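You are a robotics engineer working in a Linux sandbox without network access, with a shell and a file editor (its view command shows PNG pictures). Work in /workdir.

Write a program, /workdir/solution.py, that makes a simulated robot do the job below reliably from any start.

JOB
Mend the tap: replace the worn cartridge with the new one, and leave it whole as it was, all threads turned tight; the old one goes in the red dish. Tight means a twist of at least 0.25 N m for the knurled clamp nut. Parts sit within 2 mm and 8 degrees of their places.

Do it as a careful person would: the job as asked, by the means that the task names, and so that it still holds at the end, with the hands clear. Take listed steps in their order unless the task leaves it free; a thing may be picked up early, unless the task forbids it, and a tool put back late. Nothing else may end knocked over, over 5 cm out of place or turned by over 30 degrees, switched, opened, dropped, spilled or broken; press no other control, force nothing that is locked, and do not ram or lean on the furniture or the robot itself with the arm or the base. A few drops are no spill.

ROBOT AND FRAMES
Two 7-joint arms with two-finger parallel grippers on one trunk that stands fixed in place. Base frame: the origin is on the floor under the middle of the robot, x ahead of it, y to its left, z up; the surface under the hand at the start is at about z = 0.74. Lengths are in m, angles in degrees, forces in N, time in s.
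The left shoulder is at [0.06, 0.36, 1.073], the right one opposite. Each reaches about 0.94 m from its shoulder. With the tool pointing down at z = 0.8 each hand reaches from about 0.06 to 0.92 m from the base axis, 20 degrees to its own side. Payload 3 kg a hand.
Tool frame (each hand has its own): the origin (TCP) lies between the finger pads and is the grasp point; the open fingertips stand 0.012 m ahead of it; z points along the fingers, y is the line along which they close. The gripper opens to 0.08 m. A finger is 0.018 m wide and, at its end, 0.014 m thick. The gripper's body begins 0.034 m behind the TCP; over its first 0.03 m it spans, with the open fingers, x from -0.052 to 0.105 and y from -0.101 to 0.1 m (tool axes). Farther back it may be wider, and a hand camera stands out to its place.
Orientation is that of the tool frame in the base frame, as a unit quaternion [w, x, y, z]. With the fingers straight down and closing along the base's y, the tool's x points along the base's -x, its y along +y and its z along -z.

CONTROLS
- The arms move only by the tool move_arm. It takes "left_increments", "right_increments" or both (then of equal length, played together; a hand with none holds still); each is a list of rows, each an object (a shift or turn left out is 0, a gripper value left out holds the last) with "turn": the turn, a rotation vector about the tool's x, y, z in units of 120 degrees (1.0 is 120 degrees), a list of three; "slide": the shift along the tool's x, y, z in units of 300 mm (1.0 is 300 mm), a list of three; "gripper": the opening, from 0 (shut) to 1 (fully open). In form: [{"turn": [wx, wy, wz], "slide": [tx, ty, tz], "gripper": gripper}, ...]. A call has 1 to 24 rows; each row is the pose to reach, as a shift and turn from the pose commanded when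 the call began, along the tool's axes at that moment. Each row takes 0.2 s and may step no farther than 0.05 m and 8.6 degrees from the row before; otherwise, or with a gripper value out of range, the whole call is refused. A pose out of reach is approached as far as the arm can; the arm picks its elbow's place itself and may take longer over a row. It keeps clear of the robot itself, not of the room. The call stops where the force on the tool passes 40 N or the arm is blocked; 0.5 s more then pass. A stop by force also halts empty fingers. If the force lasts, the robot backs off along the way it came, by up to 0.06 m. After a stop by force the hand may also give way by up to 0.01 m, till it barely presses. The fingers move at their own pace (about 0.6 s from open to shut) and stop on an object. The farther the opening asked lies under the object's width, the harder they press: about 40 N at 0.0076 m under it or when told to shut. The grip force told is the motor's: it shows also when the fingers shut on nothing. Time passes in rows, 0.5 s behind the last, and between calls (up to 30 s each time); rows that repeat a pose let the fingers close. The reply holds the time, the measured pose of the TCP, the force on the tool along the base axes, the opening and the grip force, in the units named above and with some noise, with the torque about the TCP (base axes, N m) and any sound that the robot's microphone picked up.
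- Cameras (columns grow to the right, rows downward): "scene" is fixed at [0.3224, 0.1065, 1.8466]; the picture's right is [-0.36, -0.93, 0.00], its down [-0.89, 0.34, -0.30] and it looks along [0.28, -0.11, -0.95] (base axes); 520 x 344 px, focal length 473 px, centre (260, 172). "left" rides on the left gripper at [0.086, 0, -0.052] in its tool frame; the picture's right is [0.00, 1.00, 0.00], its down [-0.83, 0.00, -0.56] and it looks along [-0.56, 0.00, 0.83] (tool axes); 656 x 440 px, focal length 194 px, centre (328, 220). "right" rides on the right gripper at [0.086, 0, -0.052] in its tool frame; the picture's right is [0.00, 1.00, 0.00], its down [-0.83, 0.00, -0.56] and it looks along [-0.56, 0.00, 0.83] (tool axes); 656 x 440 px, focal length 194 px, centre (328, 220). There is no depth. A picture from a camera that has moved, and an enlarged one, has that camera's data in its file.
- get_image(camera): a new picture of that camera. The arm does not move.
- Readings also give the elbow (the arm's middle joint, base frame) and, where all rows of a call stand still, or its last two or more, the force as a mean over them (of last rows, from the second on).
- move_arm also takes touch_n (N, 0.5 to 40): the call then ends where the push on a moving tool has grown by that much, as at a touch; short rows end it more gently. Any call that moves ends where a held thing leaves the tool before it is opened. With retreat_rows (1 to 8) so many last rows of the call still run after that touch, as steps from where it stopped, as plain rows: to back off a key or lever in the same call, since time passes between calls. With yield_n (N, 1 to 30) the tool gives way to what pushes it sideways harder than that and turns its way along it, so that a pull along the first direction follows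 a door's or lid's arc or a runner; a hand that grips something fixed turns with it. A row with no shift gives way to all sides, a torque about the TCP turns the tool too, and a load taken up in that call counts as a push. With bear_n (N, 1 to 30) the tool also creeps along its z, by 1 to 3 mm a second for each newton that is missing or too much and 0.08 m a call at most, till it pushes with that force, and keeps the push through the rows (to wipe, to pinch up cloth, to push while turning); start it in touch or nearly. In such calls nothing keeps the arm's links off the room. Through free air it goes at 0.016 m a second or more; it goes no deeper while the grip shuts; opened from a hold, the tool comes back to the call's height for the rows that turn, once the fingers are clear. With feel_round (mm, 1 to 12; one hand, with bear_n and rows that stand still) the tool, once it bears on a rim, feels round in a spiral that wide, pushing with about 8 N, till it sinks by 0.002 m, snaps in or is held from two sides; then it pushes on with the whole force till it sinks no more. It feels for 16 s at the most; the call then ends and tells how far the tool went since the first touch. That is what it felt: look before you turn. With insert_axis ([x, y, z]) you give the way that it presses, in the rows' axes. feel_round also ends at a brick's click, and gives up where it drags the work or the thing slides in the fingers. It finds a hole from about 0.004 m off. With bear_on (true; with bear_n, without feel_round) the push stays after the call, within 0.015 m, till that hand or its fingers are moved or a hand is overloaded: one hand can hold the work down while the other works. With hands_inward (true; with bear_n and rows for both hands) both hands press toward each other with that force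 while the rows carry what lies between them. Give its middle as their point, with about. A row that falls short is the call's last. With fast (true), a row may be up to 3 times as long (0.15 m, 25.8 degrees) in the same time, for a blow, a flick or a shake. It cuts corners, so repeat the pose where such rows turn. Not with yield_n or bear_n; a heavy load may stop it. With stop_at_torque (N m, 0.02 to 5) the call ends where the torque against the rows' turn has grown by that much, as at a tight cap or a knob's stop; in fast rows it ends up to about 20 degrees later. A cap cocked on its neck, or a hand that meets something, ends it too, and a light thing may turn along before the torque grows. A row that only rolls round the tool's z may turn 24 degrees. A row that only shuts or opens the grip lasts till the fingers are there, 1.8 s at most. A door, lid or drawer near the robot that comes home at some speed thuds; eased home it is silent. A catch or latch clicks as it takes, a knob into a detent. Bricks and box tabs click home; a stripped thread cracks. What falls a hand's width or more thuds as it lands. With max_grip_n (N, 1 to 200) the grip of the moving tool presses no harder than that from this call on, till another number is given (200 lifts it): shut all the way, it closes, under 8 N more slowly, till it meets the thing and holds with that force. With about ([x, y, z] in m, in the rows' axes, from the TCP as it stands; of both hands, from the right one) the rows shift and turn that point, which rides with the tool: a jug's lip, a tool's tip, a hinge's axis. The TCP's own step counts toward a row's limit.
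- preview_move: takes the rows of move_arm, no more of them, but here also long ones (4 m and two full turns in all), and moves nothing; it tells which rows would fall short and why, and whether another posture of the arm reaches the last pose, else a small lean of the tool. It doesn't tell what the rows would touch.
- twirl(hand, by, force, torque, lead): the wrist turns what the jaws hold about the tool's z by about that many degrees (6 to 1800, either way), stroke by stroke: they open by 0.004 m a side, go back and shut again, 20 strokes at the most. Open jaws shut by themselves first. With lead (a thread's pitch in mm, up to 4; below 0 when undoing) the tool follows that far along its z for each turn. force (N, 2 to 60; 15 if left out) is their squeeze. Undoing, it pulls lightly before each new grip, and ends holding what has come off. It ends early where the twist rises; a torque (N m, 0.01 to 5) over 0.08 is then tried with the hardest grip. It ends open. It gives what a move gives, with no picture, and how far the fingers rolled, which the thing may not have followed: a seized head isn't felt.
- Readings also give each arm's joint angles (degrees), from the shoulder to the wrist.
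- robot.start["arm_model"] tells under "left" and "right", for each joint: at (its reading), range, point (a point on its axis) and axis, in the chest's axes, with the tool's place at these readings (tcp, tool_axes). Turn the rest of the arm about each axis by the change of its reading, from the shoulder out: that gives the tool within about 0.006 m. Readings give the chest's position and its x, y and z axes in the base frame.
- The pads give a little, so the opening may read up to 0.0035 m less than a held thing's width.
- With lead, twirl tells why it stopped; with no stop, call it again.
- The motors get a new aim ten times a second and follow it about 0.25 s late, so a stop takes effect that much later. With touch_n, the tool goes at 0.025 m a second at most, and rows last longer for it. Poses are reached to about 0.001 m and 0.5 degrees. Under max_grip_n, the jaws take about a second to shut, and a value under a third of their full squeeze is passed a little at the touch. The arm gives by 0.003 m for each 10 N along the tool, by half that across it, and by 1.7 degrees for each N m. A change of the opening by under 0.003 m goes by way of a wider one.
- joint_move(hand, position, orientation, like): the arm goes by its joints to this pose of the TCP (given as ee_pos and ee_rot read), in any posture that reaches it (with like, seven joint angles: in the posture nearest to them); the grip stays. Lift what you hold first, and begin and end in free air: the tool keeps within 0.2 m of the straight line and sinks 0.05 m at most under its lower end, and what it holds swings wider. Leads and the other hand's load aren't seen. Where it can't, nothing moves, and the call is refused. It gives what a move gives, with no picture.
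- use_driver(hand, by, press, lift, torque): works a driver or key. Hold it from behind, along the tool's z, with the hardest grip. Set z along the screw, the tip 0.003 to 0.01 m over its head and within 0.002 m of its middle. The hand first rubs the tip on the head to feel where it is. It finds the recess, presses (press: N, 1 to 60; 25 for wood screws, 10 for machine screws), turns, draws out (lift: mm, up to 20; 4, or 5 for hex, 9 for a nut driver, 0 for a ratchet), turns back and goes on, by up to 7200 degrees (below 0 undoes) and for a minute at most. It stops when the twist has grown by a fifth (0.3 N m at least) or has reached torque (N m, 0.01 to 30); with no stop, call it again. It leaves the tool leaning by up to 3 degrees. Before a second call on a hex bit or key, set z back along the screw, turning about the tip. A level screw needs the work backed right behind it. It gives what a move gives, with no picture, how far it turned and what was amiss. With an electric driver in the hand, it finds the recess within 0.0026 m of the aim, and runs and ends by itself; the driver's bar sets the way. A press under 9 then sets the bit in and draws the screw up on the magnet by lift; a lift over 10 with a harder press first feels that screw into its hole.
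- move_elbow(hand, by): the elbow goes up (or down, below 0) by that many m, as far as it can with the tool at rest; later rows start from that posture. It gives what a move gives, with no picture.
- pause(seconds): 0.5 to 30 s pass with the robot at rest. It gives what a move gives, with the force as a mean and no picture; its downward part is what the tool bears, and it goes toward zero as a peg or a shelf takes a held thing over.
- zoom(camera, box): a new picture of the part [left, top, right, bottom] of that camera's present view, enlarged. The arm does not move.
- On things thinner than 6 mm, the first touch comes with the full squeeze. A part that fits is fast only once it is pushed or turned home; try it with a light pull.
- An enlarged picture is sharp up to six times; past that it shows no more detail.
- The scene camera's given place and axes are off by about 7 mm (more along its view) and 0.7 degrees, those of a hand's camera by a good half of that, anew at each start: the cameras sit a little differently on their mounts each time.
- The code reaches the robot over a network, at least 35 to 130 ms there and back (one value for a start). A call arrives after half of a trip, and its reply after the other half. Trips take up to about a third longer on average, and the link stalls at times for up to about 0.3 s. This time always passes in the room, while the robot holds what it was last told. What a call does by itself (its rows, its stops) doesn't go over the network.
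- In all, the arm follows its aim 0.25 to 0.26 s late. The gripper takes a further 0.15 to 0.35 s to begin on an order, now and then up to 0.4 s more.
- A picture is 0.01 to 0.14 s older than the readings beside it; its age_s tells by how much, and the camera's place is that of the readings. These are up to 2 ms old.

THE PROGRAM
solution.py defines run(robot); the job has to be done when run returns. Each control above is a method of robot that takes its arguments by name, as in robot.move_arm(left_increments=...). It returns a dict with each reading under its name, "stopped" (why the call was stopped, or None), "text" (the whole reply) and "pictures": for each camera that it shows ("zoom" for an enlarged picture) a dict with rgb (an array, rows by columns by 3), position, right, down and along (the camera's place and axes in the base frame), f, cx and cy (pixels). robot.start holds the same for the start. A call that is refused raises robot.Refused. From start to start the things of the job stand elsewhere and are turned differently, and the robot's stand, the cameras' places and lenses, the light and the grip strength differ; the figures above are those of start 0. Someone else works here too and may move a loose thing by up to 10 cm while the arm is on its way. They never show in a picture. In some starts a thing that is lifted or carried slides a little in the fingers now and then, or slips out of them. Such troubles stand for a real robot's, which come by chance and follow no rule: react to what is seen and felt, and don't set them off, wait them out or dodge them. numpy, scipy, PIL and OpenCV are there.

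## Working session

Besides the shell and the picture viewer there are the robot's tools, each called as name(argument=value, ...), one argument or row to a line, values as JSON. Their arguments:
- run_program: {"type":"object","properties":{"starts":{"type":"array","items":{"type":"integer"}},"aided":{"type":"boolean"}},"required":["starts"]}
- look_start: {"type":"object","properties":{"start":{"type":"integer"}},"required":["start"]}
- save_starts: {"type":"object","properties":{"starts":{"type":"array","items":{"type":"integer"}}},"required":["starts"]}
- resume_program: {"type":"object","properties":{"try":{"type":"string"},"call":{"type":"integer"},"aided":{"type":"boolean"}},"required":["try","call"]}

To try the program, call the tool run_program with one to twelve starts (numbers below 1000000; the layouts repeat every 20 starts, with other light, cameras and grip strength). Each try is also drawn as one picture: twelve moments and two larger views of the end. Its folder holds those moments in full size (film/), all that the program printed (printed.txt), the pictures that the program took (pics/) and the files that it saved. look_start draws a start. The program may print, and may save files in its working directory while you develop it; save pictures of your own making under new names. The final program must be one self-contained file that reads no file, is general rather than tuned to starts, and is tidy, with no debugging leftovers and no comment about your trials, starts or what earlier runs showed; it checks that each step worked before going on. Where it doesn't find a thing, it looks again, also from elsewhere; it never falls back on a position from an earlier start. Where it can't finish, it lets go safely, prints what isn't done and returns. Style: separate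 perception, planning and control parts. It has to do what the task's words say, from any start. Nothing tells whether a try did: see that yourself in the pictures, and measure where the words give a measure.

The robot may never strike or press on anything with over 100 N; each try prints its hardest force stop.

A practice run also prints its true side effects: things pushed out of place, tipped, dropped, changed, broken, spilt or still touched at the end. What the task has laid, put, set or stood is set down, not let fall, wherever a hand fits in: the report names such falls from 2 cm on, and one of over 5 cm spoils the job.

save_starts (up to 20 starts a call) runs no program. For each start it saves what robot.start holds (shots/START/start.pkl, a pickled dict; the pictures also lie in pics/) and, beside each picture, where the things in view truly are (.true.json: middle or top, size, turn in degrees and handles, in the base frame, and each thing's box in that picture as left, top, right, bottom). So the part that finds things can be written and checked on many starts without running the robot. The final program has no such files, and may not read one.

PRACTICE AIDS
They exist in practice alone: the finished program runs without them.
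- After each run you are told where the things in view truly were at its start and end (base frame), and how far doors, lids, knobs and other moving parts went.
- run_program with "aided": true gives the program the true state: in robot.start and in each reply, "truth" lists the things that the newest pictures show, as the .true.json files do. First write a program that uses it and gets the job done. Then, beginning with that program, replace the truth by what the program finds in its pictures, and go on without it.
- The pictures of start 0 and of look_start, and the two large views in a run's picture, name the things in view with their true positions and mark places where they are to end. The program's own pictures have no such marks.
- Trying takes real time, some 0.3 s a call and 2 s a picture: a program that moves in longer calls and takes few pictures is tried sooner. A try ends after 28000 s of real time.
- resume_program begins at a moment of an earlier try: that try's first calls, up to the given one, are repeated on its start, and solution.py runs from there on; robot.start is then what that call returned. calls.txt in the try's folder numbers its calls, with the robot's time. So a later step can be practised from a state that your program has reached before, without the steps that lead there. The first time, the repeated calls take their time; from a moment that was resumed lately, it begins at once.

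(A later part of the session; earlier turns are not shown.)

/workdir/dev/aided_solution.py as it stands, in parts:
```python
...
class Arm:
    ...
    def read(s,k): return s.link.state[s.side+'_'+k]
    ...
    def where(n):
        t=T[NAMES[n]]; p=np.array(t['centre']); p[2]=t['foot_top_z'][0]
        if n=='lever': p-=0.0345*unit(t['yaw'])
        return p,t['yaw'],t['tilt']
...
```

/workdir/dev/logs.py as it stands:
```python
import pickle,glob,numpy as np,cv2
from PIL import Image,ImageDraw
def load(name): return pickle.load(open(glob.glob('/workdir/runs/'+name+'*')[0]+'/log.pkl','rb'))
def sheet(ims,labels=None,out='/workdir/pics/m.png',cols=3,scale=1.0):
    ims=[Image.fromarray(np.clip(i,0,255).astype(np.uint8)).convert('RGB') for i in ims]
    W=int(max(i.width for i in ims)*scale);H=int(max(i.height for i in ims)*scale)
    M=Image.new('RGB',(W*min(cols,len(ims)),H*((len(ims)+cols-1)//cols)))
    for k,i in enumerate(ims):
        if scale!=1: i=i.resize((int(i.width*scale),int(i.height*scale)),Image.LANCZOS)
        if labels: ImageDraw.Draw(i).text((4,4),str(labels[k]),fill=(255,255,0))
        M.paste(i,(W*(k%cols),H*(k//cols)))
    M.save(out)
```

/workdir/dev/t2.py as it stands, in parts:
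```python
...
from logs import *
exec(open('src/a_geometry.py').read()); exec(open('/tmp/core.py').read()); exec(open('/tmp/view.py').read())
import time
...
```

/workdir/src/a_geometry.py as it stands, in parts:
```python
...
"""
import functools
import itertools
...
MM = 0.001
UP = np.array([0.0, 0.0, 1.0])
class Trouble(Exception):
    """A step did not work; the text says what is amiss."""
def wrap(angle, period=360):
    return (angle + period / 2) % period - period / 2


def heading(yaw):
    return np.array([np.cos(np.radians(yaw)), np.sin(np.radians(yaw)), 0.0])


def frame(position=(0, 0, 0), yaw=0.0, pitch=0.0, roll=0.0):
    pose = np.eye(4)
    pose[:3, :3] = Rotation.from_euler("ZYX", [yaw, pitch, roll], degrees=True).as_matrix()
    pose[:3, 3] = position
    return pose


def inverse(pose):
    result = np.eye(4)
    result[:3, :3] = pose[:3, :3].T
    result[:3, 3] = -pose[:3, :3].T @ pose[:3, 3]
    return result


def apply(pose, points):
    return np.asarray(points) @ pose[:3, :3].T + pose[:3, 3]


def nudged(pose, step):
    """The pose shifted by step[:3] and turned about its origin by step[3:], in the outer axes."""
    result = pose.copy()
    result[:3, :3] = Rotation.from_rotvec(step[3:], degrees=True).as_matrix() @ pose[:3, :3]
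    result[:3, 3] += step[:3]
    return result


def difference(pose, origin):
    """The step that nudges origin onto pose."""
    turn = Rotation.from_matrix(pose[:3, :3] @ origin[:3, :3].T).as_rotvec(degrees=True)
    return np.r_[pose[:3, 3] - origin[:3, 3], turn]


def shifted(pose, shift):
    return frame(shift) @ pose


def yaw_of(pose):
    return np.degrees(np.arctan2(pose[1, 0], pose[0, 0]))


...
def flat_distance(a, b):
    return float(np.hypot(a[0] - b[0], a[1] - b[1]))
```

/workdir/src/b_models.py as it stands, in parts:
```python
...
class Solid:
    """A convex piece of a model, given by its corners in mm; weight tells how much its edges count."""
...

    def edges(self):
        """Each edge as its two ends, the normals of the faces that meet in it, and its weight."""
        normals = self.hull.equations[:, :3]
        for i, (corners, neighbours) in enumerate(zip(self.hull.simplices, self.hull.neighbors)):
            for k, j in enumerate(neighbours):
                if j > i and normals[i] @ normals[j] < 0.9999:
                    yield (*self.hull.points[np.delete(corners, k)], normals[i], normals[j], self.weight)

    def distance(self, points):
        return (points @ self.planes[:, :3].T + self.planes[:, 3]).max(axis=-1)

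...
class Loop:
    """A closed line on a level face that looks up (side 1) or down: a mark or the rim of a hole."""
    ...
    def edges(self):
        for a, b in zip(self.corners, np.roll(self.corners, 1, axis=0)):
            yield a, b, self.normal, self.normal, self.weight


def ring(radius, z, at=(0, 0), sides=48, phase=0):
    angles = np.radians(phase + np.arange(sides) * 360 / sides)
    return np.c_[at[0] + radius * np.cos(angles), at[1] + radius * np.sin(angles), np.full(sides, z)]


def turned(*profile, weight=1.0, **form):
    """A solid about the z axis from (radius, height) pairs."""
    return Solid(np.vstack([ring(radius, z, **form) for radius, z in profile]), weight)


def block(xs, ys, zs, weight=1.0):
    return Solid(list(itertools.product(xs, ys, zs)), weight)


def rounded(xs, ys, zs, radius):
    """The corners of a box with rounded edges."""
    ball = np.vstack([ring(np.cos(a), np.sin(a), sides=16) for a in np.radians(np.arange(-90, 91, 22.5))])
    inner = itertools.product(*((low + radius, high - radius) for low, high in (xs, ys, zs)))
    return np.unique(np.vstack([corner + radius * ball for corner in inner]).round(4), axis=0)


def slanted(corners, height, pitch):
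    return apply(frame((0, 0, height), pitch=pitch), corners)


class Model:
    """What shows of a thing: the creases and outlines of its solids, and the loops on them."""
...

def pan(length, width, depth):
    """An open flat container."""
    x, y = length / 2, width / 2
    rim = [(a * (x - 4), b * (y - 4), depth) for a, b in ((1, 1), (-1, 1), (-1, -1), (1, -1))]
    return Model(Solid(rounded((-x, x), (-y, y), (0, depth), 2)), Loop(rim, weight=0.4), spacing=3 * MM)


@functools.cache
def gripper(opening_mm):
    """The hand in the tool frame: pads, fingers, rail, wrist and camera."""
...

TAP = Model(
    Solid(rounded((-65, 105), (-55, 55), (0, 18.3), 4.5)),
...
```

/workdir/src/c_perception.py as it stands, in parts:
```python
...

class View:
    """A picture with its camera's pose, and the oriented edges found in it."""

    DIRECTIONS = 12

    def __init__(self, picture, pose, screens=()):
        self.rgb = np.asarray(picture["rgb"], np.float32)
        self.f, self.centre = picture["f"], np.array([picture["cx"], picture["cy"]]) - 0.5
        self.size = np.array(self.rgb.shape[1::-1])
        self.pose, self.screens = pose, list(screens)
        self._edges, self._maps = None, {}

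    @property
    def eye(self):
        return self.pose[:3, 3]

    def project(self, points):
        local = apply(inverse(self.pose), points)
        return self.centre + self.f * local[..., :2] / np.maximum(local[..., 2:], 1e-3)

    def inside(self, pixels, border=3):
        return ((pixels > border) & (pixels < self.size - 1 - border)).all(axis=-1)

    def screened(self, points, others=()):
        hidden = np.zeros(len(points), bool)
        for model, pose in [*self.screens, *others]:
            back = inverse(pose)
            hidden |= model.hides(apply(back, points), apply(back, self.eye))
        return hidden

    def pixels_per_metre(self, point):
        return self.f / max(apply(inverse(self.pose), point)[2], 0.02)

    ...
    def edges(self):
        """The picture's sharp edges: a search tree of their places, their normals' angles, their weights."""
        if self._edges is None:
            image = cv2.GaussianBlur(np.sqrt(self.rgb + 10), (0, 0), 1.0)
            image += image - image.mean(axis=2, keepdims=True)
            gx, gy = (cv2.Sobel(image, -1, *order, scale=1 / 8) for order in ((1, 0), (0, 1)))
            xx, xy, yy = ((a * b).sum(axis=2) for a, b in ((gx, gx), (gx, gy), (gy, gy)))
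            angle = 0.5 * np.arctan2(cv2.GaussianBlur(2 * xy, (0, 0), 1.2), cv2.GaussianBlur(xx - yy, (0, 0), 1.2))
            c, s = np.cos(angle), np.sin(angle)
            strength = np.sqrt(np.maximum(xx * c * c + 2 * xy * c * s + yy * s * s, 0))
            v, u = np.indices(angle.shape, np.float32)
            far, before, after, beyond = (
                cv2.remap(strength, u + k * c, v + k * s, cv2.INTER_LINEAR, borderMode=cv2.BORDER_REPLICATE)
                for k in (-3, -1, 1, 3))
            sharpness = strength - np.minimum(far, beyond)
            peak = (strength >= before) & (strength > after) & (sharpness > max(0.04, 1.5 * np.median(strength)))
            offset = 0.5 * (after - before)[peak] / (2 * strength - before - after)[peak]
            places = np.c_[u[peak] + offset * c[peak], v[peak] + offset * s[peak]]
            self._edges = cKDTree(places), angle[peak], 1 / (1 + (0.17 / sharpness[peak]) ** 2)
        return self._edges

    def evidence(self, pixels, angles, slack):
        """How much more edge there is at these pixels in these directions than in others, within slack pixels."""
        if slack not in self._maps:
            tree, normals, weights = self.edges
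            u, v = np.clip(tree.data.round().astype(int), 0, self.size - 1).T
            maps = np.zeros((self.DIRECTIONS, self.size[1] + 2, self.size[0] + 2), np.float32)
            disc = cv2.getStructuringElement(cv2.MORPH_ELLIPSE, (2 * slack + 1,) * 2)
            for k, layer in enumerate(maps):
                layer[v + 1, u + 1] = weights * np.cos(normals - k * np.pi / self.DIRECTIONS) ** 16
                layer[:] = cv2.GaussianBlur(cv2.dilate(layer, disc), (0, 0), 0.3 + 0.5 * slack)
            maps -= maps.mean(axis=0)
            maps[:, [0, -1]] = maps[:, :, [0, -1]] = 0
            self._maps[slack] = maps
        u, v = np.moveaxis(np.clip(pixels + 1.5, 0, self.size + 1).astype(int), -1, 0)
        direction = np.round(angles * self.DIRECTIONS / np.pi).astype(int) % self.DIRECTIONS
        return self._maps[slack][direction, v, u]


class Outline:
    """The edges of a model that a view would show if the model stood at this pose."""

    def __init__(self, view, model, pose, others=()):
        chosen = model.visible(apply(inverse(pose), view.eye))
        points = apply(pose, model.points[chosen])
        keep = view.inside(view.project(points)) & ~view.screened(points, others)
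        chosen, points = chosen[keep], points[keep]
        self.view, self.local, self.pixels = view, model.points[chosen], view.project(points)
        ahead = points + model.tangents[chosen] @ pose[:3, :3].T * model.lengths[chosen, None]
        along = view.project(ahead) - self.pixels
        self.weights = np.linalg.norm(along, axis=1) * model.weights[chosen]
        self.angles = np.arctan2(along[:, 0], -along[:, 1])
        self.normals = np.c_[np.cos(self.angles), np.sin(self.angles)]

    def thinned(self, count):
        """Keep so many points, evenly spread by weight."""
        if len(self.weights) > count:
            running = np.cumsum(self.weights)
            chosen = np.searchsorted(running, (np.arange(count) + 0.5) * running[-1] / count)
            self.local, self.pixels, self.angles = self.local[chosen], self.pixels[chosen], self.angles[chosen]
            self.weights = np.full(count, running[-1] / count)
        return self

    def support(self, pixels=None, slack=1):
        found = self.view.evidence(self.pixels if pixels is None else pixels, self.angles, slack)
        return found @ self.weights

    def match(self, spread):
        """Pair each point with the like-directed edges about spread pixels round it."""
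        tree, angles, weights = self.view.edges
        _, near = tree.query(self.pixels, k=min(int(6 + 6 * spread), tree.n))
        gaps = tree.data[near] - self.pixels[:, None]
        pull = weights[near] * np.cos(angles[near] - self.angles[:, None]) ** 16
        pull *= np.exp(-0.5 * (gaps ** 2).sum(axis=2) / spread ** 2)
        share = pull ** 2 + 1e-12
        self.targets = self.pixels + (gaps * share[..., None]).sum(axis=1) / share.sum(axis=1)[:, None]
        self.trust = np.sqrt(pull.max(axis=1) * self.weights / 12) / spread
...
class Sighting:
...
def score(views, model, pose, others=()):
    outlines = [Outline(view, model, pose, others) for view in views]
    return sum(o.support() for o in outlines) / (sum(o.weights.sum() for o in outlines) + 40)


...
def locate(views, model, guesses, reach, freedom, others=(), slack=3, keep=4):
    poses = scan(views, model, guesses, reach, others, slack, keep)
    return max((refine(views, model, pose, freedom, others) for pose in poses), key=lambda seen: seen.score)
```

```bash
cd /workdir && python - <<'E'
import re
s=open('src/b_models.py').read()
old=s[s.index('def pan('):s.index('@functools.cache')]
new='''def pan(length, width, depth):
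    """An open flat container: a floor and four walls."""
    x, y = length / 2, width / 2
    walls = [((-x, x), (y - 4, y)), ((-x, x), (-y, 4 - y)), ((x - 4, x), (-y, y)), ((-x, 4 - x), (-y, y))]
    return Model(block((2 - x, x - 2), (2 - y, y - 2), (0, 4), weight=0),
                 *(block(xs, ys, (0, depth)) for xs, ys in walls), spacing=3 * MM)


'''
s=s.replace(old,new)
s=s[:s.index('TAP = Model(')]
s+='''@dataclass(frozen=True, eq=False)
class Thing:
    name: str
    model: Model
    period: float  # the turn after which it looks the same; 0 if it is round
    tint: tuple | None  # its colour as against the table's wood, if it has one of its own


@dataclass(frozen=True, eq=False)
class Part(Thing):
    width: float  # across the place where it is gripped
    grip: float  # the height of that place over its foot
    seat: float  # the height of its foot on the tap, over the table
    draw: float  # how far it rises till it is free of the tap
    falls: tuple  # pitch and roll of the ways it can lie, besides upright


TAP = Thing("tap", Model(
    Solid(rounded((-65, 105), (-55, 55), (0, 18.3), 4.5)),
    *(turned((4.75, 17), (4.75, 22), at=(x, y), sides=6, phase=30, weight=3) for x in (-45, 45) for y in (-40, 40)),
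    turned((35.9, 17), (35.9, 19.5), (31, 25.5), weight=0.5),
    turned((28, 25), (28, 107)),
    turned((20.5, 106), (20.5, 117), weight=0.5),
    Solid(slanted(np.vstack([ring(11.4, z, sides=24) for z in (15, 119)]), 59, 79.5), weight=0.5),
), period=360, tint=(-0.28, -0.42))
DISH = Thing("red dish", pan(120, 120, 22), period=90, tint=(0.48, -0.25))
TRAY = Thing("tray", pan(240, 170, 13), period=180, tint=(-0.17, -0.30))
CARTRIDGE = Model(
    turned((17.5, 0), (17.5, 38), (16.5, 39)),
    turned((12.5, 38), (12.5, 50), (11.4, 51)),
    block((-4.9, 4.9), (-4.9, 4.9), (50, 72.5)),
    *(Loop([(s * x, y, 39) for x, y in ((12.8, -1.5), (17.5, -1.5), (17.5, 1.5), (12.8, 1.5))], weight=3)
      for s in (-1, 1)))
WORN, NEW = (Part(name, CARTRIDGE, period=180, tint=tint, width=0.024, grip=0.052, seat=0.080, draw=0.043,
                  falls=((0, 90),)) for name, tint in (("worn cartridge", None), ("new cartridge", (-0.36, -0.75))))
NUT = Part("clamp nut", Model(
    turned((24.5, 0), (24.5, 13), (23.6, 14)), Loop(ring(13.1, 14)), Loop(ring(21, 0), side=-1),
), period=0, tint=(0.05, 0.32), width=0.048, grip=0.0145, seat=0.108, draw=0.05, falls=((0, 180), (0, 90)))
DOME = Part("dome cover", Model(
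    turned((28, 0), (28, 16.2), (26.8, 20.6), (23, 24), (13.8, 25.9)), Loop(ring(13.5, 25.9)), Loop(ring(26, 0), side=-1),
), period=0, tint=None, width=0.055, grip=0.015, seat=0.107, draw=0.05, falls=((0, 180), (0, 90)))
LEVER = Part("lever", Model(
    turned((20.9, 0), (20.9, 21.4), (15, 27.2)),
    Solid(slanted(rounded((12, 89.5), (-10, 10), (-4.6, 0), 2.2), 21.9, -8), weight=0.5),
    *(Loop(ring(2.75, 27.2, at=(0, y), sides=24), weight=3) for y in (-5, 5)),
), period=360, tint=None, width=0.042, grip=0.017, seat=0.134, draw=0.025, falls=((-3, 180), (7, 90), (7, -90)))


def resting_poses(thing, fallen):
    """The ways in which a thing can stand, or lie if it has fallen, with its middle over the origin."""
    attitudes = [(0, 0), *(thing.falls if fallen else ())]
    for pitch, roll in attitudes:
        period = 360 if abs(roll) == 90 else thing.period
        for yaw in np.arange(0, period or 1, 10):
            pose = frame(yaw=yaw, pitch=pitch, roll=roll)
            corners = apply(pose, thing.model.corners)
            low, high = corners.min(axis=0), corners.max(axis=0)
            yield shifted(pose, -np.r_[(low + high)[:2] / 2, low[2]])
'''
open('src/b_models.py','w').write(s)

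s=open('src/c_perception.py').read()
old=s[s.index('class View:'):s.index('    def project(')]
new='''MOUNT = frame((0.0864, 0, -0.0525), pitch=-34.2) @ frame(yaw=90)
WOOD = np.array([0.19, 0.30])


class View:
    """A picture of a hand's camera, with the oriented edges and the colours found in it."""

    DIRECTIONS = 12

    def __init__(self, picture, tool, mount, opening):
        self.rgb = np.asarray(picture["rgb"], np.float32)
        self.f, self.centre = picture["f"], np.array([picture["cx"], picture["cy"]]) - 0.5
        self.size = np.array(self.rgb.shape[1::-1])
        self.tool, self.mount, self.hand = tool, mount, gripper(round(opening / MM))
        self._maps = {}

    @property
    def eye(self):
        return apply(self.tool, self.mount[:3, 3])

'''
s=s.replace(old,new)
s=s.replace("local = apply(inverse(self.pose), points)","local = apply(inverse(self.tool @ self.mount), points)")
s=s.replace("for model, pose in [*self.screens, *others]:","for model, pose in [(self.hand, self.tool), *others]:")
s=s.replace("return self.f / max(apply(inverse(self.pose), point)[2], 0.02)","return self.f / max(apply(inverse(self.tool @ self.mount), point)[2], 0.02)")
old=s[s.index('    @property\n    def edges'):s.index('    def evidence')]
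body=old.split('\n')
new=['    @functools.cached_property','    def edges(self):',body[2]]+[l[4:] for l in body[4:-3]]
new[-1]=new[-1].replace('self._edges =','return')
s=s.replace(old,'\n'.join(new)+'\n\n')
s=s.replace('''class Outline:''','''class Outline:''')
s=s.replace('''        return self._maps[slack][direction, v, u]
''','''        return self._maps[slack][direction, v, u]

    def sample(self, image, points):
        """The image's values where the points show; not a number outside it."""
        pixels = self.project(points)
        u, v = np.moveaxis(np.clip(pixels + 0.5, 0, self.size - 1).astype(int), -1, 0)
        return np.where(self.inside(pixels), image[v, u], np.nan)

    def covered(self, things, margin):
        """Which pixels the things, given as models with poses, cover."""
        image = np.zeros(self.rgb.shape[:2], np.uint8)
        for model, pose in things:
            for solid in model.solids:
                pixels = self.project(apply(pose, solid.hull.points)).clip(-9999, 9999)
                cv2.fillConvexPoly(image, cv2.convexHull(pixels.round().astype(np.int32)), 1)
        return cv2.dilate(image, np.ones((2 * margin + 1,) * 2, np.uint8)) > 0

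    @functools.cached_property
    def tints(self):
        """Each pixel's log ratios of red to green and green to blue, less those of the table's wood."""
        tints = -np.diff(np.log(cv2.GaussianBlur(self.rgb, (0, 0), 1.2) + 12), axis=2)
        wood = WOOD
        for _ in range(4):
            near = np.linalg.norm(tints - wood, axis=2) < 0.08
            wood = np.median(tints[near], axis=0) if near.any() else wood
        return tints - wood

    def likeness(self, tint):
        """How much each pixel suggests a thing of that tint; without one, any thing with sharp edges."""
        if tint is not None:
            return np.exp(-0.5 * ((self.tints - tint) ** 2).sum(axis=2) / (0.3 * np.linalg.norm(tint)) ** 2)
        tree, _, weights = self.edges
        image = np.zeros(self.rgb.shape[:2], np.float32)
        image[tuple(np.clip(tree.data.round().astype(int), 0, self.size - 1).T[::-1])] = weights
        return cv2.GaussianBlur(image, (0, 0), 2.5)

    def wooden(self):
        along = WOOD / np.linalg.norm(WOOD)
        depth, hue = self.tints @ along, self.tints @ [along[1], -along[0]]
        return (depth > -0.11) & (depth < 0.2) & (abs(hue) < 0.055)
''')
s+='''
def fit_held(view, part, hold):
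    """Where a part sits in the fingers, in the tool frame; it may have slid from the last known hold."""
    view = copy.copy(view)
    view.tool = np.eye(4)
    spins = (-10, -5, 0, 5, 10) if part.period else (0,)
    guesses = [nudged(hold, [0, 0, 3 * MM, 0, 0, spin]) for spin in spins]
    freedom = (2 * MM, 0.4 * MM, 5 * MM, 0.7, 3, 6 if part.period else 0)
    return locate([view], part.model, guesses, (4 * MM, 0, 9 * MM), freedom, keep=5)


def calibrate(views, guess, loaded):
    """How the camera truly sits on its hand, from views of the tap and the (model, height) pairs on it.

    Returns the mount and the tap's sighting."""
    def load(pose):
        return [(model, shifted(pose, height * UP)) for model, height in loaded]

    turns = [nudged(guess, [0, 0, 0, 0, 0, yaw]) for yaw in (-3, 0, 3)]
    sightings = [locate([view], TAP.model, turns, (0.016, 0.016, 0.01), (0.01, 0.01, 0.01, 1, 1, 3)) for view in views]
    starts = [(view, seen.pose) for view, seen in zip(views, sightings) if seen.score > FAINT]
    if len(starts) < 3:
        raise Trouble("the tap is not seen from enough sides")
    scales = np.array([6 * MM] * 3 + [0.6] * 3 + [0.02, 0.02, 3 * MM, 5])

    def settle(x):
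        for view in views:
            view.mount = nudged(MOUNT, (x * scales)[:6])
        return nudged(guess, np.insert((x * scales)[6:], 3, [0, 0]))

    def errors(x):
        pose = settle(x)
        return np.concatenate([*(outline.errors(pose) for outline in outlines), x])

    solution = np.zeros(len(scales))
    for spread in (1, 3, 2, 1.2, 1):
        outlines = [Outline(view, TAP.model, pose, load(pose)) for view, pose in starts]
        for outline in outlines:
            outline.match(spread)
        solution = least_squares(errors, solution, loss="soft_l1").x
        tap = settle(solution)
        starts = [(view, tap) for view in views]
    return views[0].mount, Sighting(tap, score(views, TAP.model, tap, load(tap)))
'''
s=s.replace("WOOD = np.array([0.19, 0.30])\n","WOOD = np.array([0.19, 0.30])\nFAINT = 0.22\n")
open('src/c_perception.py','w').write(s)
s=open('src/a_geometry.py').read().replace('import functools','import copy\nimport functools')
open('src/a_geometry.py','w').write(s)
E
cat > dev/base.py <<'E'
import sys,time,json; sys.path.insert(0,'/workdir/dev')
from logs import *
np.set_printoptions(precision=3,suppress=True,linewidth=170)
for _f in sorted(glob.glob('/workdir/src/*.py')): exec(compile(open(_f).read(),_f,'exec'))
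RUNS=['024_start1','024_start2']+[f'026_start{i}' for i in range(3,9)]
def draw(view,items,k=1):
    im=cv2.resize(view.rgb,None,fx=k,fy=k,interpolation=cv2.INTER_CUBIC).clip(0,255).astype(np.uint8)
    for it in items:
        o=Outline(view,*it)
        for p in o.pixels: 
            q=((p+0.5)*k-0.5).round().astype(int); im[q[1]:q[1]+1+(k>0.9),q[0]:q[0]+1+(k>0.9)]=(0,255,0)
    return im
NAMES={LEVER:'tap lever',DOME:'chrome dome cover',NUT:'knurled clamp nut',WORN:'worn cartridge',NEW:'new cartridge',TAP:'mixer tap',DISH:'red dish',TRAY:'grey parts tray'}
SHORT=dict(lever=LEVER,dome=DOME,nut=NUT,old=WORN,new=NEW)
def true_pose(T,n):
    t=T[NAMES[n]]; p=np.array(t['centre']); p[2]=t['foot_top_z'][0]
    if n is LEVER: p-=0.0345*heading(t['yaw'])
    if n is TAP: p-=0.0275*heading(t['yaw'])
    return frame(p,t['yaw'])
CAL=pickle.load(open('/workdir/dev/cal.pkl','rb'))
def tool(e):
    T=frame(e['pos']); T[:3,:3]=e['rot']; return T
def V(e,C=np.eye(4)): return View(e['pic'],tool(e),MOUNT@C,e['width'])
def start_views(s):
    d=pickle.load(open(f'/workdir/shots/{s}/start.pkl','rb')); T={}
    for f in glob.glob(f'/workdir/shots/{s}/pics/*.true.json'):
        j=json.load(open(f)); j=j if isinstance(j,list) else j.get('things',j)
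        for t in j: T[t['name']]=t
    out=[]
    for h in('left','right'):
        w,x,y,z=d[h+'_ee_rot']; P=frame(d[h+'_ee_pos']); P[:3,:3]=Rotation.from_quat([x,y,z,w]).as_matrix()
        out.append(View(d['pictures'][h],P,MOUNT,d[h+'_gripper_width']))
    return out,T
E
cat > dev/t14.py <<'E'
from base import *
print(MOUNT)
for run in RUNS:
    L=load(run); C,T=CAL[run]; vs=[V(e) for e in L if e['tag']=='calib']; t0=time.time()
    g=nudged(T,[.006,-.005,0,0,0,2])
    m,s=calibrate(vs,g,[(DOME.model,DOME.seat),(LEVER.model,LEVER.seat)])
    print(run,round(s.score,2),difference(m,MOUNT@C)*[1e3,1e3,1e3,1,1,1],difference(s.pose,T)*[1e3,1e3,1e3,1,1,1],round(time.time()-t0,1))
E
cd dev && python t14.py; sed -n 40,62p ../src/c_perception.py
```

```text
[[ 0.    -0.827 -0.562  0.086]
 [ 1.     0.     0.     0.   ]
 [ 0.    -0.562  0.827 -0.052]
 [ 0.     0.     0.     1.   ]]
024_start1 0.51 [ 0.057 -0.4   -0.66  -0.008  0.012 -0.176] [ 0.038 -0.015  0.745  0.     0.     0.21 ] 3.1
024_start2 0.44 [ 0.262  1.24  -2.316 -0.057  0.019  0.977] [-0.139 -0.577  1.879  0.     0.    -0.879] 3.2
026_start3 0.51 [ 0.264  0.517 -0.228  0.125 -0.014 -0.126] [-0.01   0.121 -0.378  0.     0.     0.051] 2.8
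026_start4 0.49 [ 0.317  0.404  0.557 -0.011 -0.043  0.291] [-0.012 -0.032 -0.831  0.     0.    -0.23 ] 3.0
026_start5 0.52 [ 0.132  0.734  0.246 -0.019 -0.013  0.423] [ 0.006 -0.148 -0.27   0.     0.    -0.432] 3.2
026_start6 0.49 [-0.134  0.219  1.636  0.04   0.035  0.003] [-0.12   0.066 -1.81   0.     0.    -0.021] 3.1
026_start7 0.5 [ 0.161 -0.239  0.656 -0.047 -0.017 -0.032] [-0.068  0.062 -0.682  0.     0.    -0.067] 2.9
026_start8 0.51 [-0.058  0.421  0.228 -0.001  0.034  0.255] [ 0.04  -0.087 -0.479  0.     0.    -0.209] 3.0

    def pixels_per_metre(self, point):
        return self.f / max(apply(inverse(self.tool @ self.mount), point)[2], 0.02)

    def edges(self):
        """The picture's sharp edges: a search tree of their places, their normals' angles, their weights."""
        image = cv2.GaussianBlur(np.sqrt(self.rgb + 10), (0, 0), 1.0)
        image += image - image.mean(axis=2, keepdims=True)
        gx, gy = (cv2.Sobel(image, -1, *order, scale=1 / 8) for order in ((1, 0), (0, 1)))
        xx, xy, yy = ((a * b).sum(axis=2) for a, b in ((gx, gx), (gx, gy), (gy, gy)))
        angle = 0.5 * np.arctan2(cv2.GaussianBlur(2 * xy, (0, 0), 1.2), cv2.GaussianBlur(xx - yy, (0, 0), 1.2))
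        c, s = np.cos(angle), np.sin(angle)
        strength = np.sqrt(np.maximum(xx * c * c + 2 * xy * c * s + yy * s * s, 0))
        v, u = np.indices(angle.shape, np.float32)
        far, before, after, beyond = (
            cv2.remap(strength, u + k * c, v + k * s, cv2.INTER_LINEAR, borderMode=cv2.BORDER_REPLICATE)
            for k in (-3, -1, 1, 3))
        sharpness = strength - np.minimum(far, beyond)
        peak = (strength >= before) & (strength > after) & (sharpness > max(0.04, 1.5 * np.median(strength)))
        offset = 0.5 * (after - before)[peak] / (2 * strength - before - after)[peak]
        places = np.c_[u[peak] + offset * c[peak], v[peak] + offset * s[peak]]
        return cKDTree(places), angle[peak], 1 / (1 + (0.17 / sharpness[peak]) ** 2)
```

```bash
cd /workdir && cat > src/d_scene.py <<'E'
# ======================================================================================
# Perception: what is known of the things on the table
# ======================================================================================

CELL = 0.01
CELLS = np.stack(np.meshgrid(np.arange(0.25, 1.0, CELL), np.arange(-0.8, 0.8, CELL), indexing="ij"), axis=-1)


def cells_at(height):
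    return np.dstack([CELLS, np.full(CELLS.shape[:2], height)])


class Scene:
    """The last seen poses of the things, the parts that sit on the tap, and the rest of the table."""

    def __init__(self):
        self.height = 0.74
        self.loose, self.mounted = {}, [WORN, NUT, DOME, LEVER]
        self.top = np.ones(CELLS.shape[:2], bool)
        self.bare = self.top.copy()
        self.clutter = np.zeros((0, 3))

    def seat(self, part):
        return shifted(self.loose[TAP], part.seat * UP)

    def pose(self, thing):
        return self.seat(thing) if thing in self.mounted else self.loose.get(thing)

    def forget(self, thing):
        self.loose.pop(thing, None)
        self.mounted = [part for part in self.mounted if part is not thing]

    def others(self, *left_out):
        things = [*self.loose, *(self.mounted if TAP in self.loose else ())]
        return [(thing.model, self.pose(thing)) for thing in things if thing not in left_out]

    def obstacles(self, *left_out):
        """Points on all that stands on the table."""
        return np.vstack([self.clutter, *(apply(pose, model.skin) for model, pose in self.others(*left_out))])

    def floor(self, point):
        """The height of what a thing would rest on at this point: the table, a pan or the tap's plate."""
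        for thing, rise in ((TAP, 0.018), (DISH, 0.004), (TRAY, 0.004)):
            probe = [*point[:2], self.height + rise / 2]
            if thing in self.loose and thing.model.distance(apply(inverse(self.loose[thing]), probe)) < 0:
                return self.height + rise
        return self.height

    def map_table(self, views):
        """Find the table's extent and its bare wood, and carve out how high the unknown things on it may be."""
        levels = np.stack([cells_at(self.height + rise) for rise in np.arange(0, 0.28, CELL)], axis=2)
        clear = np.zeros(levels.shape[:3], bool)
        for view in views:
            clear |= view.sample(view.wooden() | view.covered(self.others(), 5), levels) > 0
        open_ground = ndimage.binary_opening(ndimage.binary_closing(clear[..., 0]), iterations=2)
        labels, _ = ndimage.label(open_ground)
        self.bare = labels == np.argmax(np.bincount(labels[open_ground], minlength=2))
        outline = cv2.convexHull(np.argwhere(self.bare.T).astype(np.int32))
        self.top = cv2.fillConvexPoly(np.zeros(self.bare.shape, np.uint8), outline, 1) > 0
        standing = ndimage.binary_opening(ndimage.binary_erosion(self.top, iterations=3) & ~clear[..., 0])
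        self.clutter = levels[np.logical_and.accumulate(~clear, axis=2) & standing[..., None]]

    def hints(self, views, thing, area, count):
        """The places in the area where the pictures most suggest the thing."""
        seen = [view.sample(view.likeness(thing.tint), cells_at(self.height + 0.015)) for view in views]
        size = np.ptp(thing.model.corners, axis=0)[:2].min()
        interest = ndimage.gaussian_filter(np.nan_to_num(np.fmin.reduce(seen)) * area, size / 3 / CELL)
        for _ in range(count):
            if interest.max() <= 0:
                return
            place = CELLS[np.unravel_index(interest.argmax(), interest.shape)]
            interest[np.abs(CELLS - place).max(axis=2) < 0.045 + size / 4] = 0
            yield np.r_[place, self.floor(place)]

    def candidates(self, views, thing, area, count, fallen=False):
        """The best fits of the thing, resting anywhere in the area; the likeliest first."""
        others, rests = self.others(thing), list(resting_poses(thing, fallen))
        freedom = (0.01, 0.01, 2 * MM, 0, 0, 6 if thing.period or fallen else 0)
        found = [locate(views, thing.model, [shifted(rest, place) for rest in rests], (0.04, 0.04, 0), freedom, others, 2)
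                 for place in self.hints(views, thing, area & self.top, count)]
        return sorted(found, key=lambda seen: -seen.score)


E
python - <<'E'
s=open('/workdir/src/b_models.py').read()
s=s.replace('''    def distance(self, points):
        return np.min(''','''    @functools.cached_property
    def skin(self):
        """Points about 5 mm apart along the edges."""
        return self.points[np.unique((self.points / (5 * MM)).round(), axis=0, return_index=True)[1]]

    def distance(self, points):
        return np.min(''')
open('/workdir/src/b_models.py','w').write(s)
E
cat > dev/t15.py <<'E'
from base import *
sets=[(r,[V(e) for e in load(r)[:2]],{**load(r)[2]['truth'],**load(r)[1]['truth']}) for r in RUNS]+[(s,*start_views(s)) for s in (0,9,10,11,12,13,14,15,16,17,18,19)]
ims=[];lab=[];maps=[]
for name,vs,T in sets:
    S=Scene(); line=f'{name}'
    for th,n in((TAP,3),(DISH,3),(TRAY,5),(NEW,3)):
        t0=time.time(); c=S.candidates(vs,th,S.top,n)
        if NAMES[th] in T:
            tp=true_pose(T,th); e=flat_distance(c[0].pose[:3,3],tp[:3,3])*1000; ey=wrap(yaw_of(c[0].pose)-yaw_of(tp),th.period)
        else: e=ey=-1
        line+=f' | {th.name[:4]} {e:4.0f} {ey:4.0f} s {c[0].score:.2f}/{c[1].score if len(c)>1 else 0:.2f} {time.time()-t0:.0f}s'
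        S.loose[th]=c[0].pose
    print(line); S.map_table(vs)
    im=np.zeros((*S.bare.shape,3)); im[S.top]=60; im[S.bare]=(0,110,0)
    for p in S.obstacles():
        i,j=int(round((p[0]-.25)/CELL)),int(round((p[1]+.8)/CELL))
        if 0<=i<im.shape[0] and 0<=j<im.shape[1]: im[i,j]=(255,max(im[i,j,1] if im[i,j,0]==255 else 0,(p[2]-.74)*900),0)
    maps.append(cv2.resize(im[::-1,::-1],None,fx=3,fy=3,interpolation=cv2.INTER_NEAREST)); lab.append(name)
sheet(maps,lab,cols=4)
E
cd dev && time python t15.py
```

```text
024_start1 | tap  183 -119 s 0.14/0.10 5s | red     4    2 s 0.30/0.14 1s | tray    2   -1 s 0.36/0.18 4s | new   465   76 s 0.07/0.06 2s
024_start2 | tap    1   -0 s 0.24/0.12 3s | red     7    1 s 0.28/0.11 1s | tray    4    0 s 0.41/0.22 4s | new     2  -32 s 0.19/0.16 2s
026_start3 | tap   14    0 s 0.16/0.15 3s | red     6    2 s 0.31/0.15 1s | tray    5   -1 s 0.44/0.26 4s | new     5  -72 s 0.22/0.09 2s
026_start4 | tap    3    1 s 0.27/0.16 4s | red     4   -2 s 0.24/0.16 1s | tray    2    0 s 0.47/0.22 4s | new     4  -69 s 0.20/0.00 1s
026_start5 | tap  228 -116 s 0.12/0.11 3s | red     3   -2 s 0.28/0.17 1s | tray   20   -4 s 0.24/0.23 4s | new   443   82 s 0.08/0.08 2s
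026_start6 | tap    2    1 s 0.29/0.16 3s | red     2   -1 s 0.34/0.26 1s | tray    3   -0 s 0.46/0.23 4s | new     6   88 s 0.18/0.04 1s
026_start7 | tap    2  180 s 0.16/0.15 3s | red     3   -1 s 0.29/0.15 1s | tray    1   -1 s 0.50/0.30 4s | new   366   57 s 0.21/0.12 2s
026_start8 | tap    2   -1 s 0.26/0.13 3s | red     3    1 s 0.33/0.18 1s | tray    4   -1 s 0.42/0.23 4s | new     4  -69 s 0.19/0.09 2s
0 | tap    3   -0 s 0.29/0.12 4s | red     1    0 s 0.35/0.14 1s | tray  421   -2 s 0.27/0.22 4s | new   403  -21 s 0.20/0.08 2s
9 | tap    2    0 s 0.27/0.11 4s | red     5   -1 s 0.36/0.15 1s | tray  508    9 s 0.23/0.20 4s | new   326  -16 s 0.20/0.19 2s
10 | tap    3    0 s 0.27/0.12 4s | red     7    2 s 0.35/0.17 1s | tray    0   -0 s 0.39/0.22 4s | new     3  -51 s 0.22/0.18 2s
11 | tap  242  -19 s 0.13/0.11 3s | red    10   -1 s 0.27/0.14 1s | tray   12    0 s 0.33/0.21 4s | new   316   12 s 0.10/0.09 2s
12 | tap  331   -3 s 0.09/0.08 4s | red     3   -1 s 0.27/0.12 1s | tray  425  -10 s 0.18/0.18 4s | new   211  -31 s 0.09/0.07 2s
13 | tap    7    0 s 0.24/0.15 3s | red     4    1 s 0.25/0.14 1s | tray   -1   -1 s 0.45/0.16 4s | new     6  -22 s 0.25/0.13 2s
14 | tap    1 -179 s 0.16/0.11 4s | red     8    1 s 0.32/0.12 1s | tray  457  -13 s 0.22/0.18 4s | new     2  -65 s 0.23/0.17 2s
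15 | tap    8   -0 s 0.27/0.14 4s | red     6    1 s 0.32/0.12 1s | tray    4   -1 s 0.42/0.35 4s | new     9  -34 s 0.24/0.15 2s
16 | tap    5   -1 s 0.26/0.15 4s | red     1   -1 s 0.34/0.18 1s | tray  351    6 s 0.17/0.16 4s | new     7   87 s 0.25/0.14 2s
17 | tap    3   -0 s 0.31/0.13 4s | red     6    3 s 0.28/0.12 1s | tray  236   16 s 0.20/0.18 4s | new     3  -72 s 0.25/0.16 2s
18 | tap  185 -142 s 0.13/0.07 4s | red     4    1 s 0.20/0.07 1s | tray  358   11 s 0.14/0.11 4s | new   321   59 s 0.07/0.07 2s
19 | tap    2  180 s 0.16/0.13 4s | red     5   -2 s 0.27/0.13 1s | tray    6    1 s 0.39/0.22 4s | new   339  -68 s 0.08/0.05 2s
real	3m34.271s
user	6m4.895s
sys	0m2.795s
```

```bash
cd /workdir && sed -i '1i import os; os.environ["OPENBLAS_NUM_THREADS"]="1"' dev/base.py && cat > dev/t15.py <<'E'
from base import *
sets=[(r,[V(e) for e in load(r)[:2]],{**load(r)[2]['truth'],**load(r)[1]['truth']}) for r in RUNS]+[(s,*start_views(s)) for s in (0,9,10,11,12,13,14,15,16,17,18,19)]
ims=[];lab=[];maps=[]; TI={}
for name,vs,T in sets:
    S=Scene(); line=f'{name}'.ljust(11)
    for th,n in((TAP,6),(DISH,3),(TRAY,8),(NEW,6)):
        if NAMES[th] not in T: continue
        tp=true_pose(T,th); c=apply(tp,[.02*(th is TAP),0,0])
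        d=[flat_distance(h,c) for h in S.hints(vs,th,S.top,n)]; k=int(np.argmin(d))
        line+=f' | {th.name[:4]} rank {k} err {d[k]*1000:3.0f}'
        pts={TAP:[[.08,.04,.018],[.08,-.04,.018],[-.055,0,.018],[0,.047,.018],[0,-.047,.018]],DISH:[[0,0,.004]],TRAY:[[0,0,.004],[.05,0,.004],[-.05,0,.004]],NEW:[[0,0,.015]]}[th]
        for v in vs:
            p=apply(tp,pts); t=[np.nanmedian(v.sample(v.tints[...,i],p)) for i in(0,1)]
            TI.setdefault(th.name,[]).append(t)
        S.loose[th]=tp
    print(line); S.map_table(vs)
    im=np.zeros((*S.bare.shape,3)); im[S.top]=60; im[S.bare]=(0,110,0)
    for p in S.obstacles():
        i,j=int(round((p[0]-.25)/CELL)),int(round((p[1]+.8)/CELL))
        if 0<=i<im.shape[0] and 0<=j<im.shape[1]: im[i,j]=(255,max(im[i,j,1] if im[i,j,0]==255 else 0,(p[2]-.74)*900),0)
    maps.append(cv2.resize(im[::-1,::-1],None,fx=3,fy=3,interpolation=cv2.INTER_NEAREST)); lab.append(name)
sheet(maps,lab,cols=4)
for k,v in TI.items(): print(k,np.nanpercentile(v,[10,50,90],axis=0).T.round(2).tolist())
E
cd dev && time python t15.py 2>&1 | grep -v -i "warn\|return"
```

```text
  p=apply(tp,pts); t=[np.nanmedian(v.sample(v.tints[...,i],p)) for i in(0,1)]
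024_start1  | tap rank 4 err  60 | red  rank 0 err  10 | tray rank 0 err   5 | new  rank 5 err 217
024_start2  | tap rank 4 err  53 | red  rank 0 err  13 | tray rank 0 err  16 | new  rank 0 err  12
026_start3  | tap rank 1 err  49 | red  rank 0 err   4 | tray rank 0 err  24 | new  rank 0 err   6
026_start4  | tap rank 1 err  38 | red  rank 0 err  18 | tray rank 0 err  15 | new  rank 0 err   9
026_start5  | tap rank 0 err 227 | red  rank 0 err  26 | tray rank 2 err  27 | new  rank 5 err 270
026_start6  | tap rank 2 err  45 | red  rank 0 err  21 | tray rank 0 err  13 | new  rank 0 err   3
026_start7  | tap rank 2 err  58 | red  rank 0 err   9 | tray rank 0 err   2 | new  rank 5 err 154
026_start8  | tap rank 1 err  43 | red  rank 0 err   5 | tray rank 0 err   4 | new  rank 1 err   6
0           | tap rank 1 err  40 | red  rank 0 err   7 | tray rank 5 err 290 | new  rank 4 err   4
9           | tap rank 0 err  44 | red  rank 0 err  14 | tray rank 7 err  45 | new  rank 2 err   5
10          | tap rank 0 err  40 | red  rank 0 err  10 | tray rank 1 err  38 | new  rank 1 err   8
11          | tap rank 5 err  51 | red  rank 0 err   7 | tray rank 1 err  33 | new  rank 5 err 218
12          | tap rank 5 err 254 | red  rank 0 err   5 | tray rank 6 err  21 | new  rank 3 err 164
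13          | tap rank 2 err  48 | red  rank 0 err   7 | new  rank 0 err   4
14          | tap rank 0 err  50 | red  rank 0 err   3 | tray rank 6 err  40 | new  rank 0 err  10
15          | tap rank 0 err  44 | red  rank 0 err   4 | tray rank 0 err  34 | new  rank 1 err   6
16          | tap rank 0 err  43 | red  rank 0 err   5 | tray rank 2 err 383 | new  rank 1 err  13
17          | tap rank 1 err  49 | red  rank 0 err  14 | tray rank 5 err  22 | new  rank 0 err  10
18          | tap rank 0 err 213 | red  rank 0 err   5 | tray rank 7 err  41 | new  rank 3 err 148
19          | tap rank 1 err  63 | red  rank 0 err  14 | tray rank 4 err  36 | new  rank 0 err 233
tap [[-0.25, -0.23, -0.13], [-0.37, -0.36, -0.24]]
red dish [[0.36, 0.5, 0.56], [-0.25, -0.22, -0.12]]
tray [[-0.15, -0.14, -0.12], [-0.26, -0.25, -0.17]]
new cartridge [[-0.35, -0.24, -0.11], [-0.56, -0.46, -0.24]]
real	0m5.887s
user	0m5.041s
sys	0m0.800s
```

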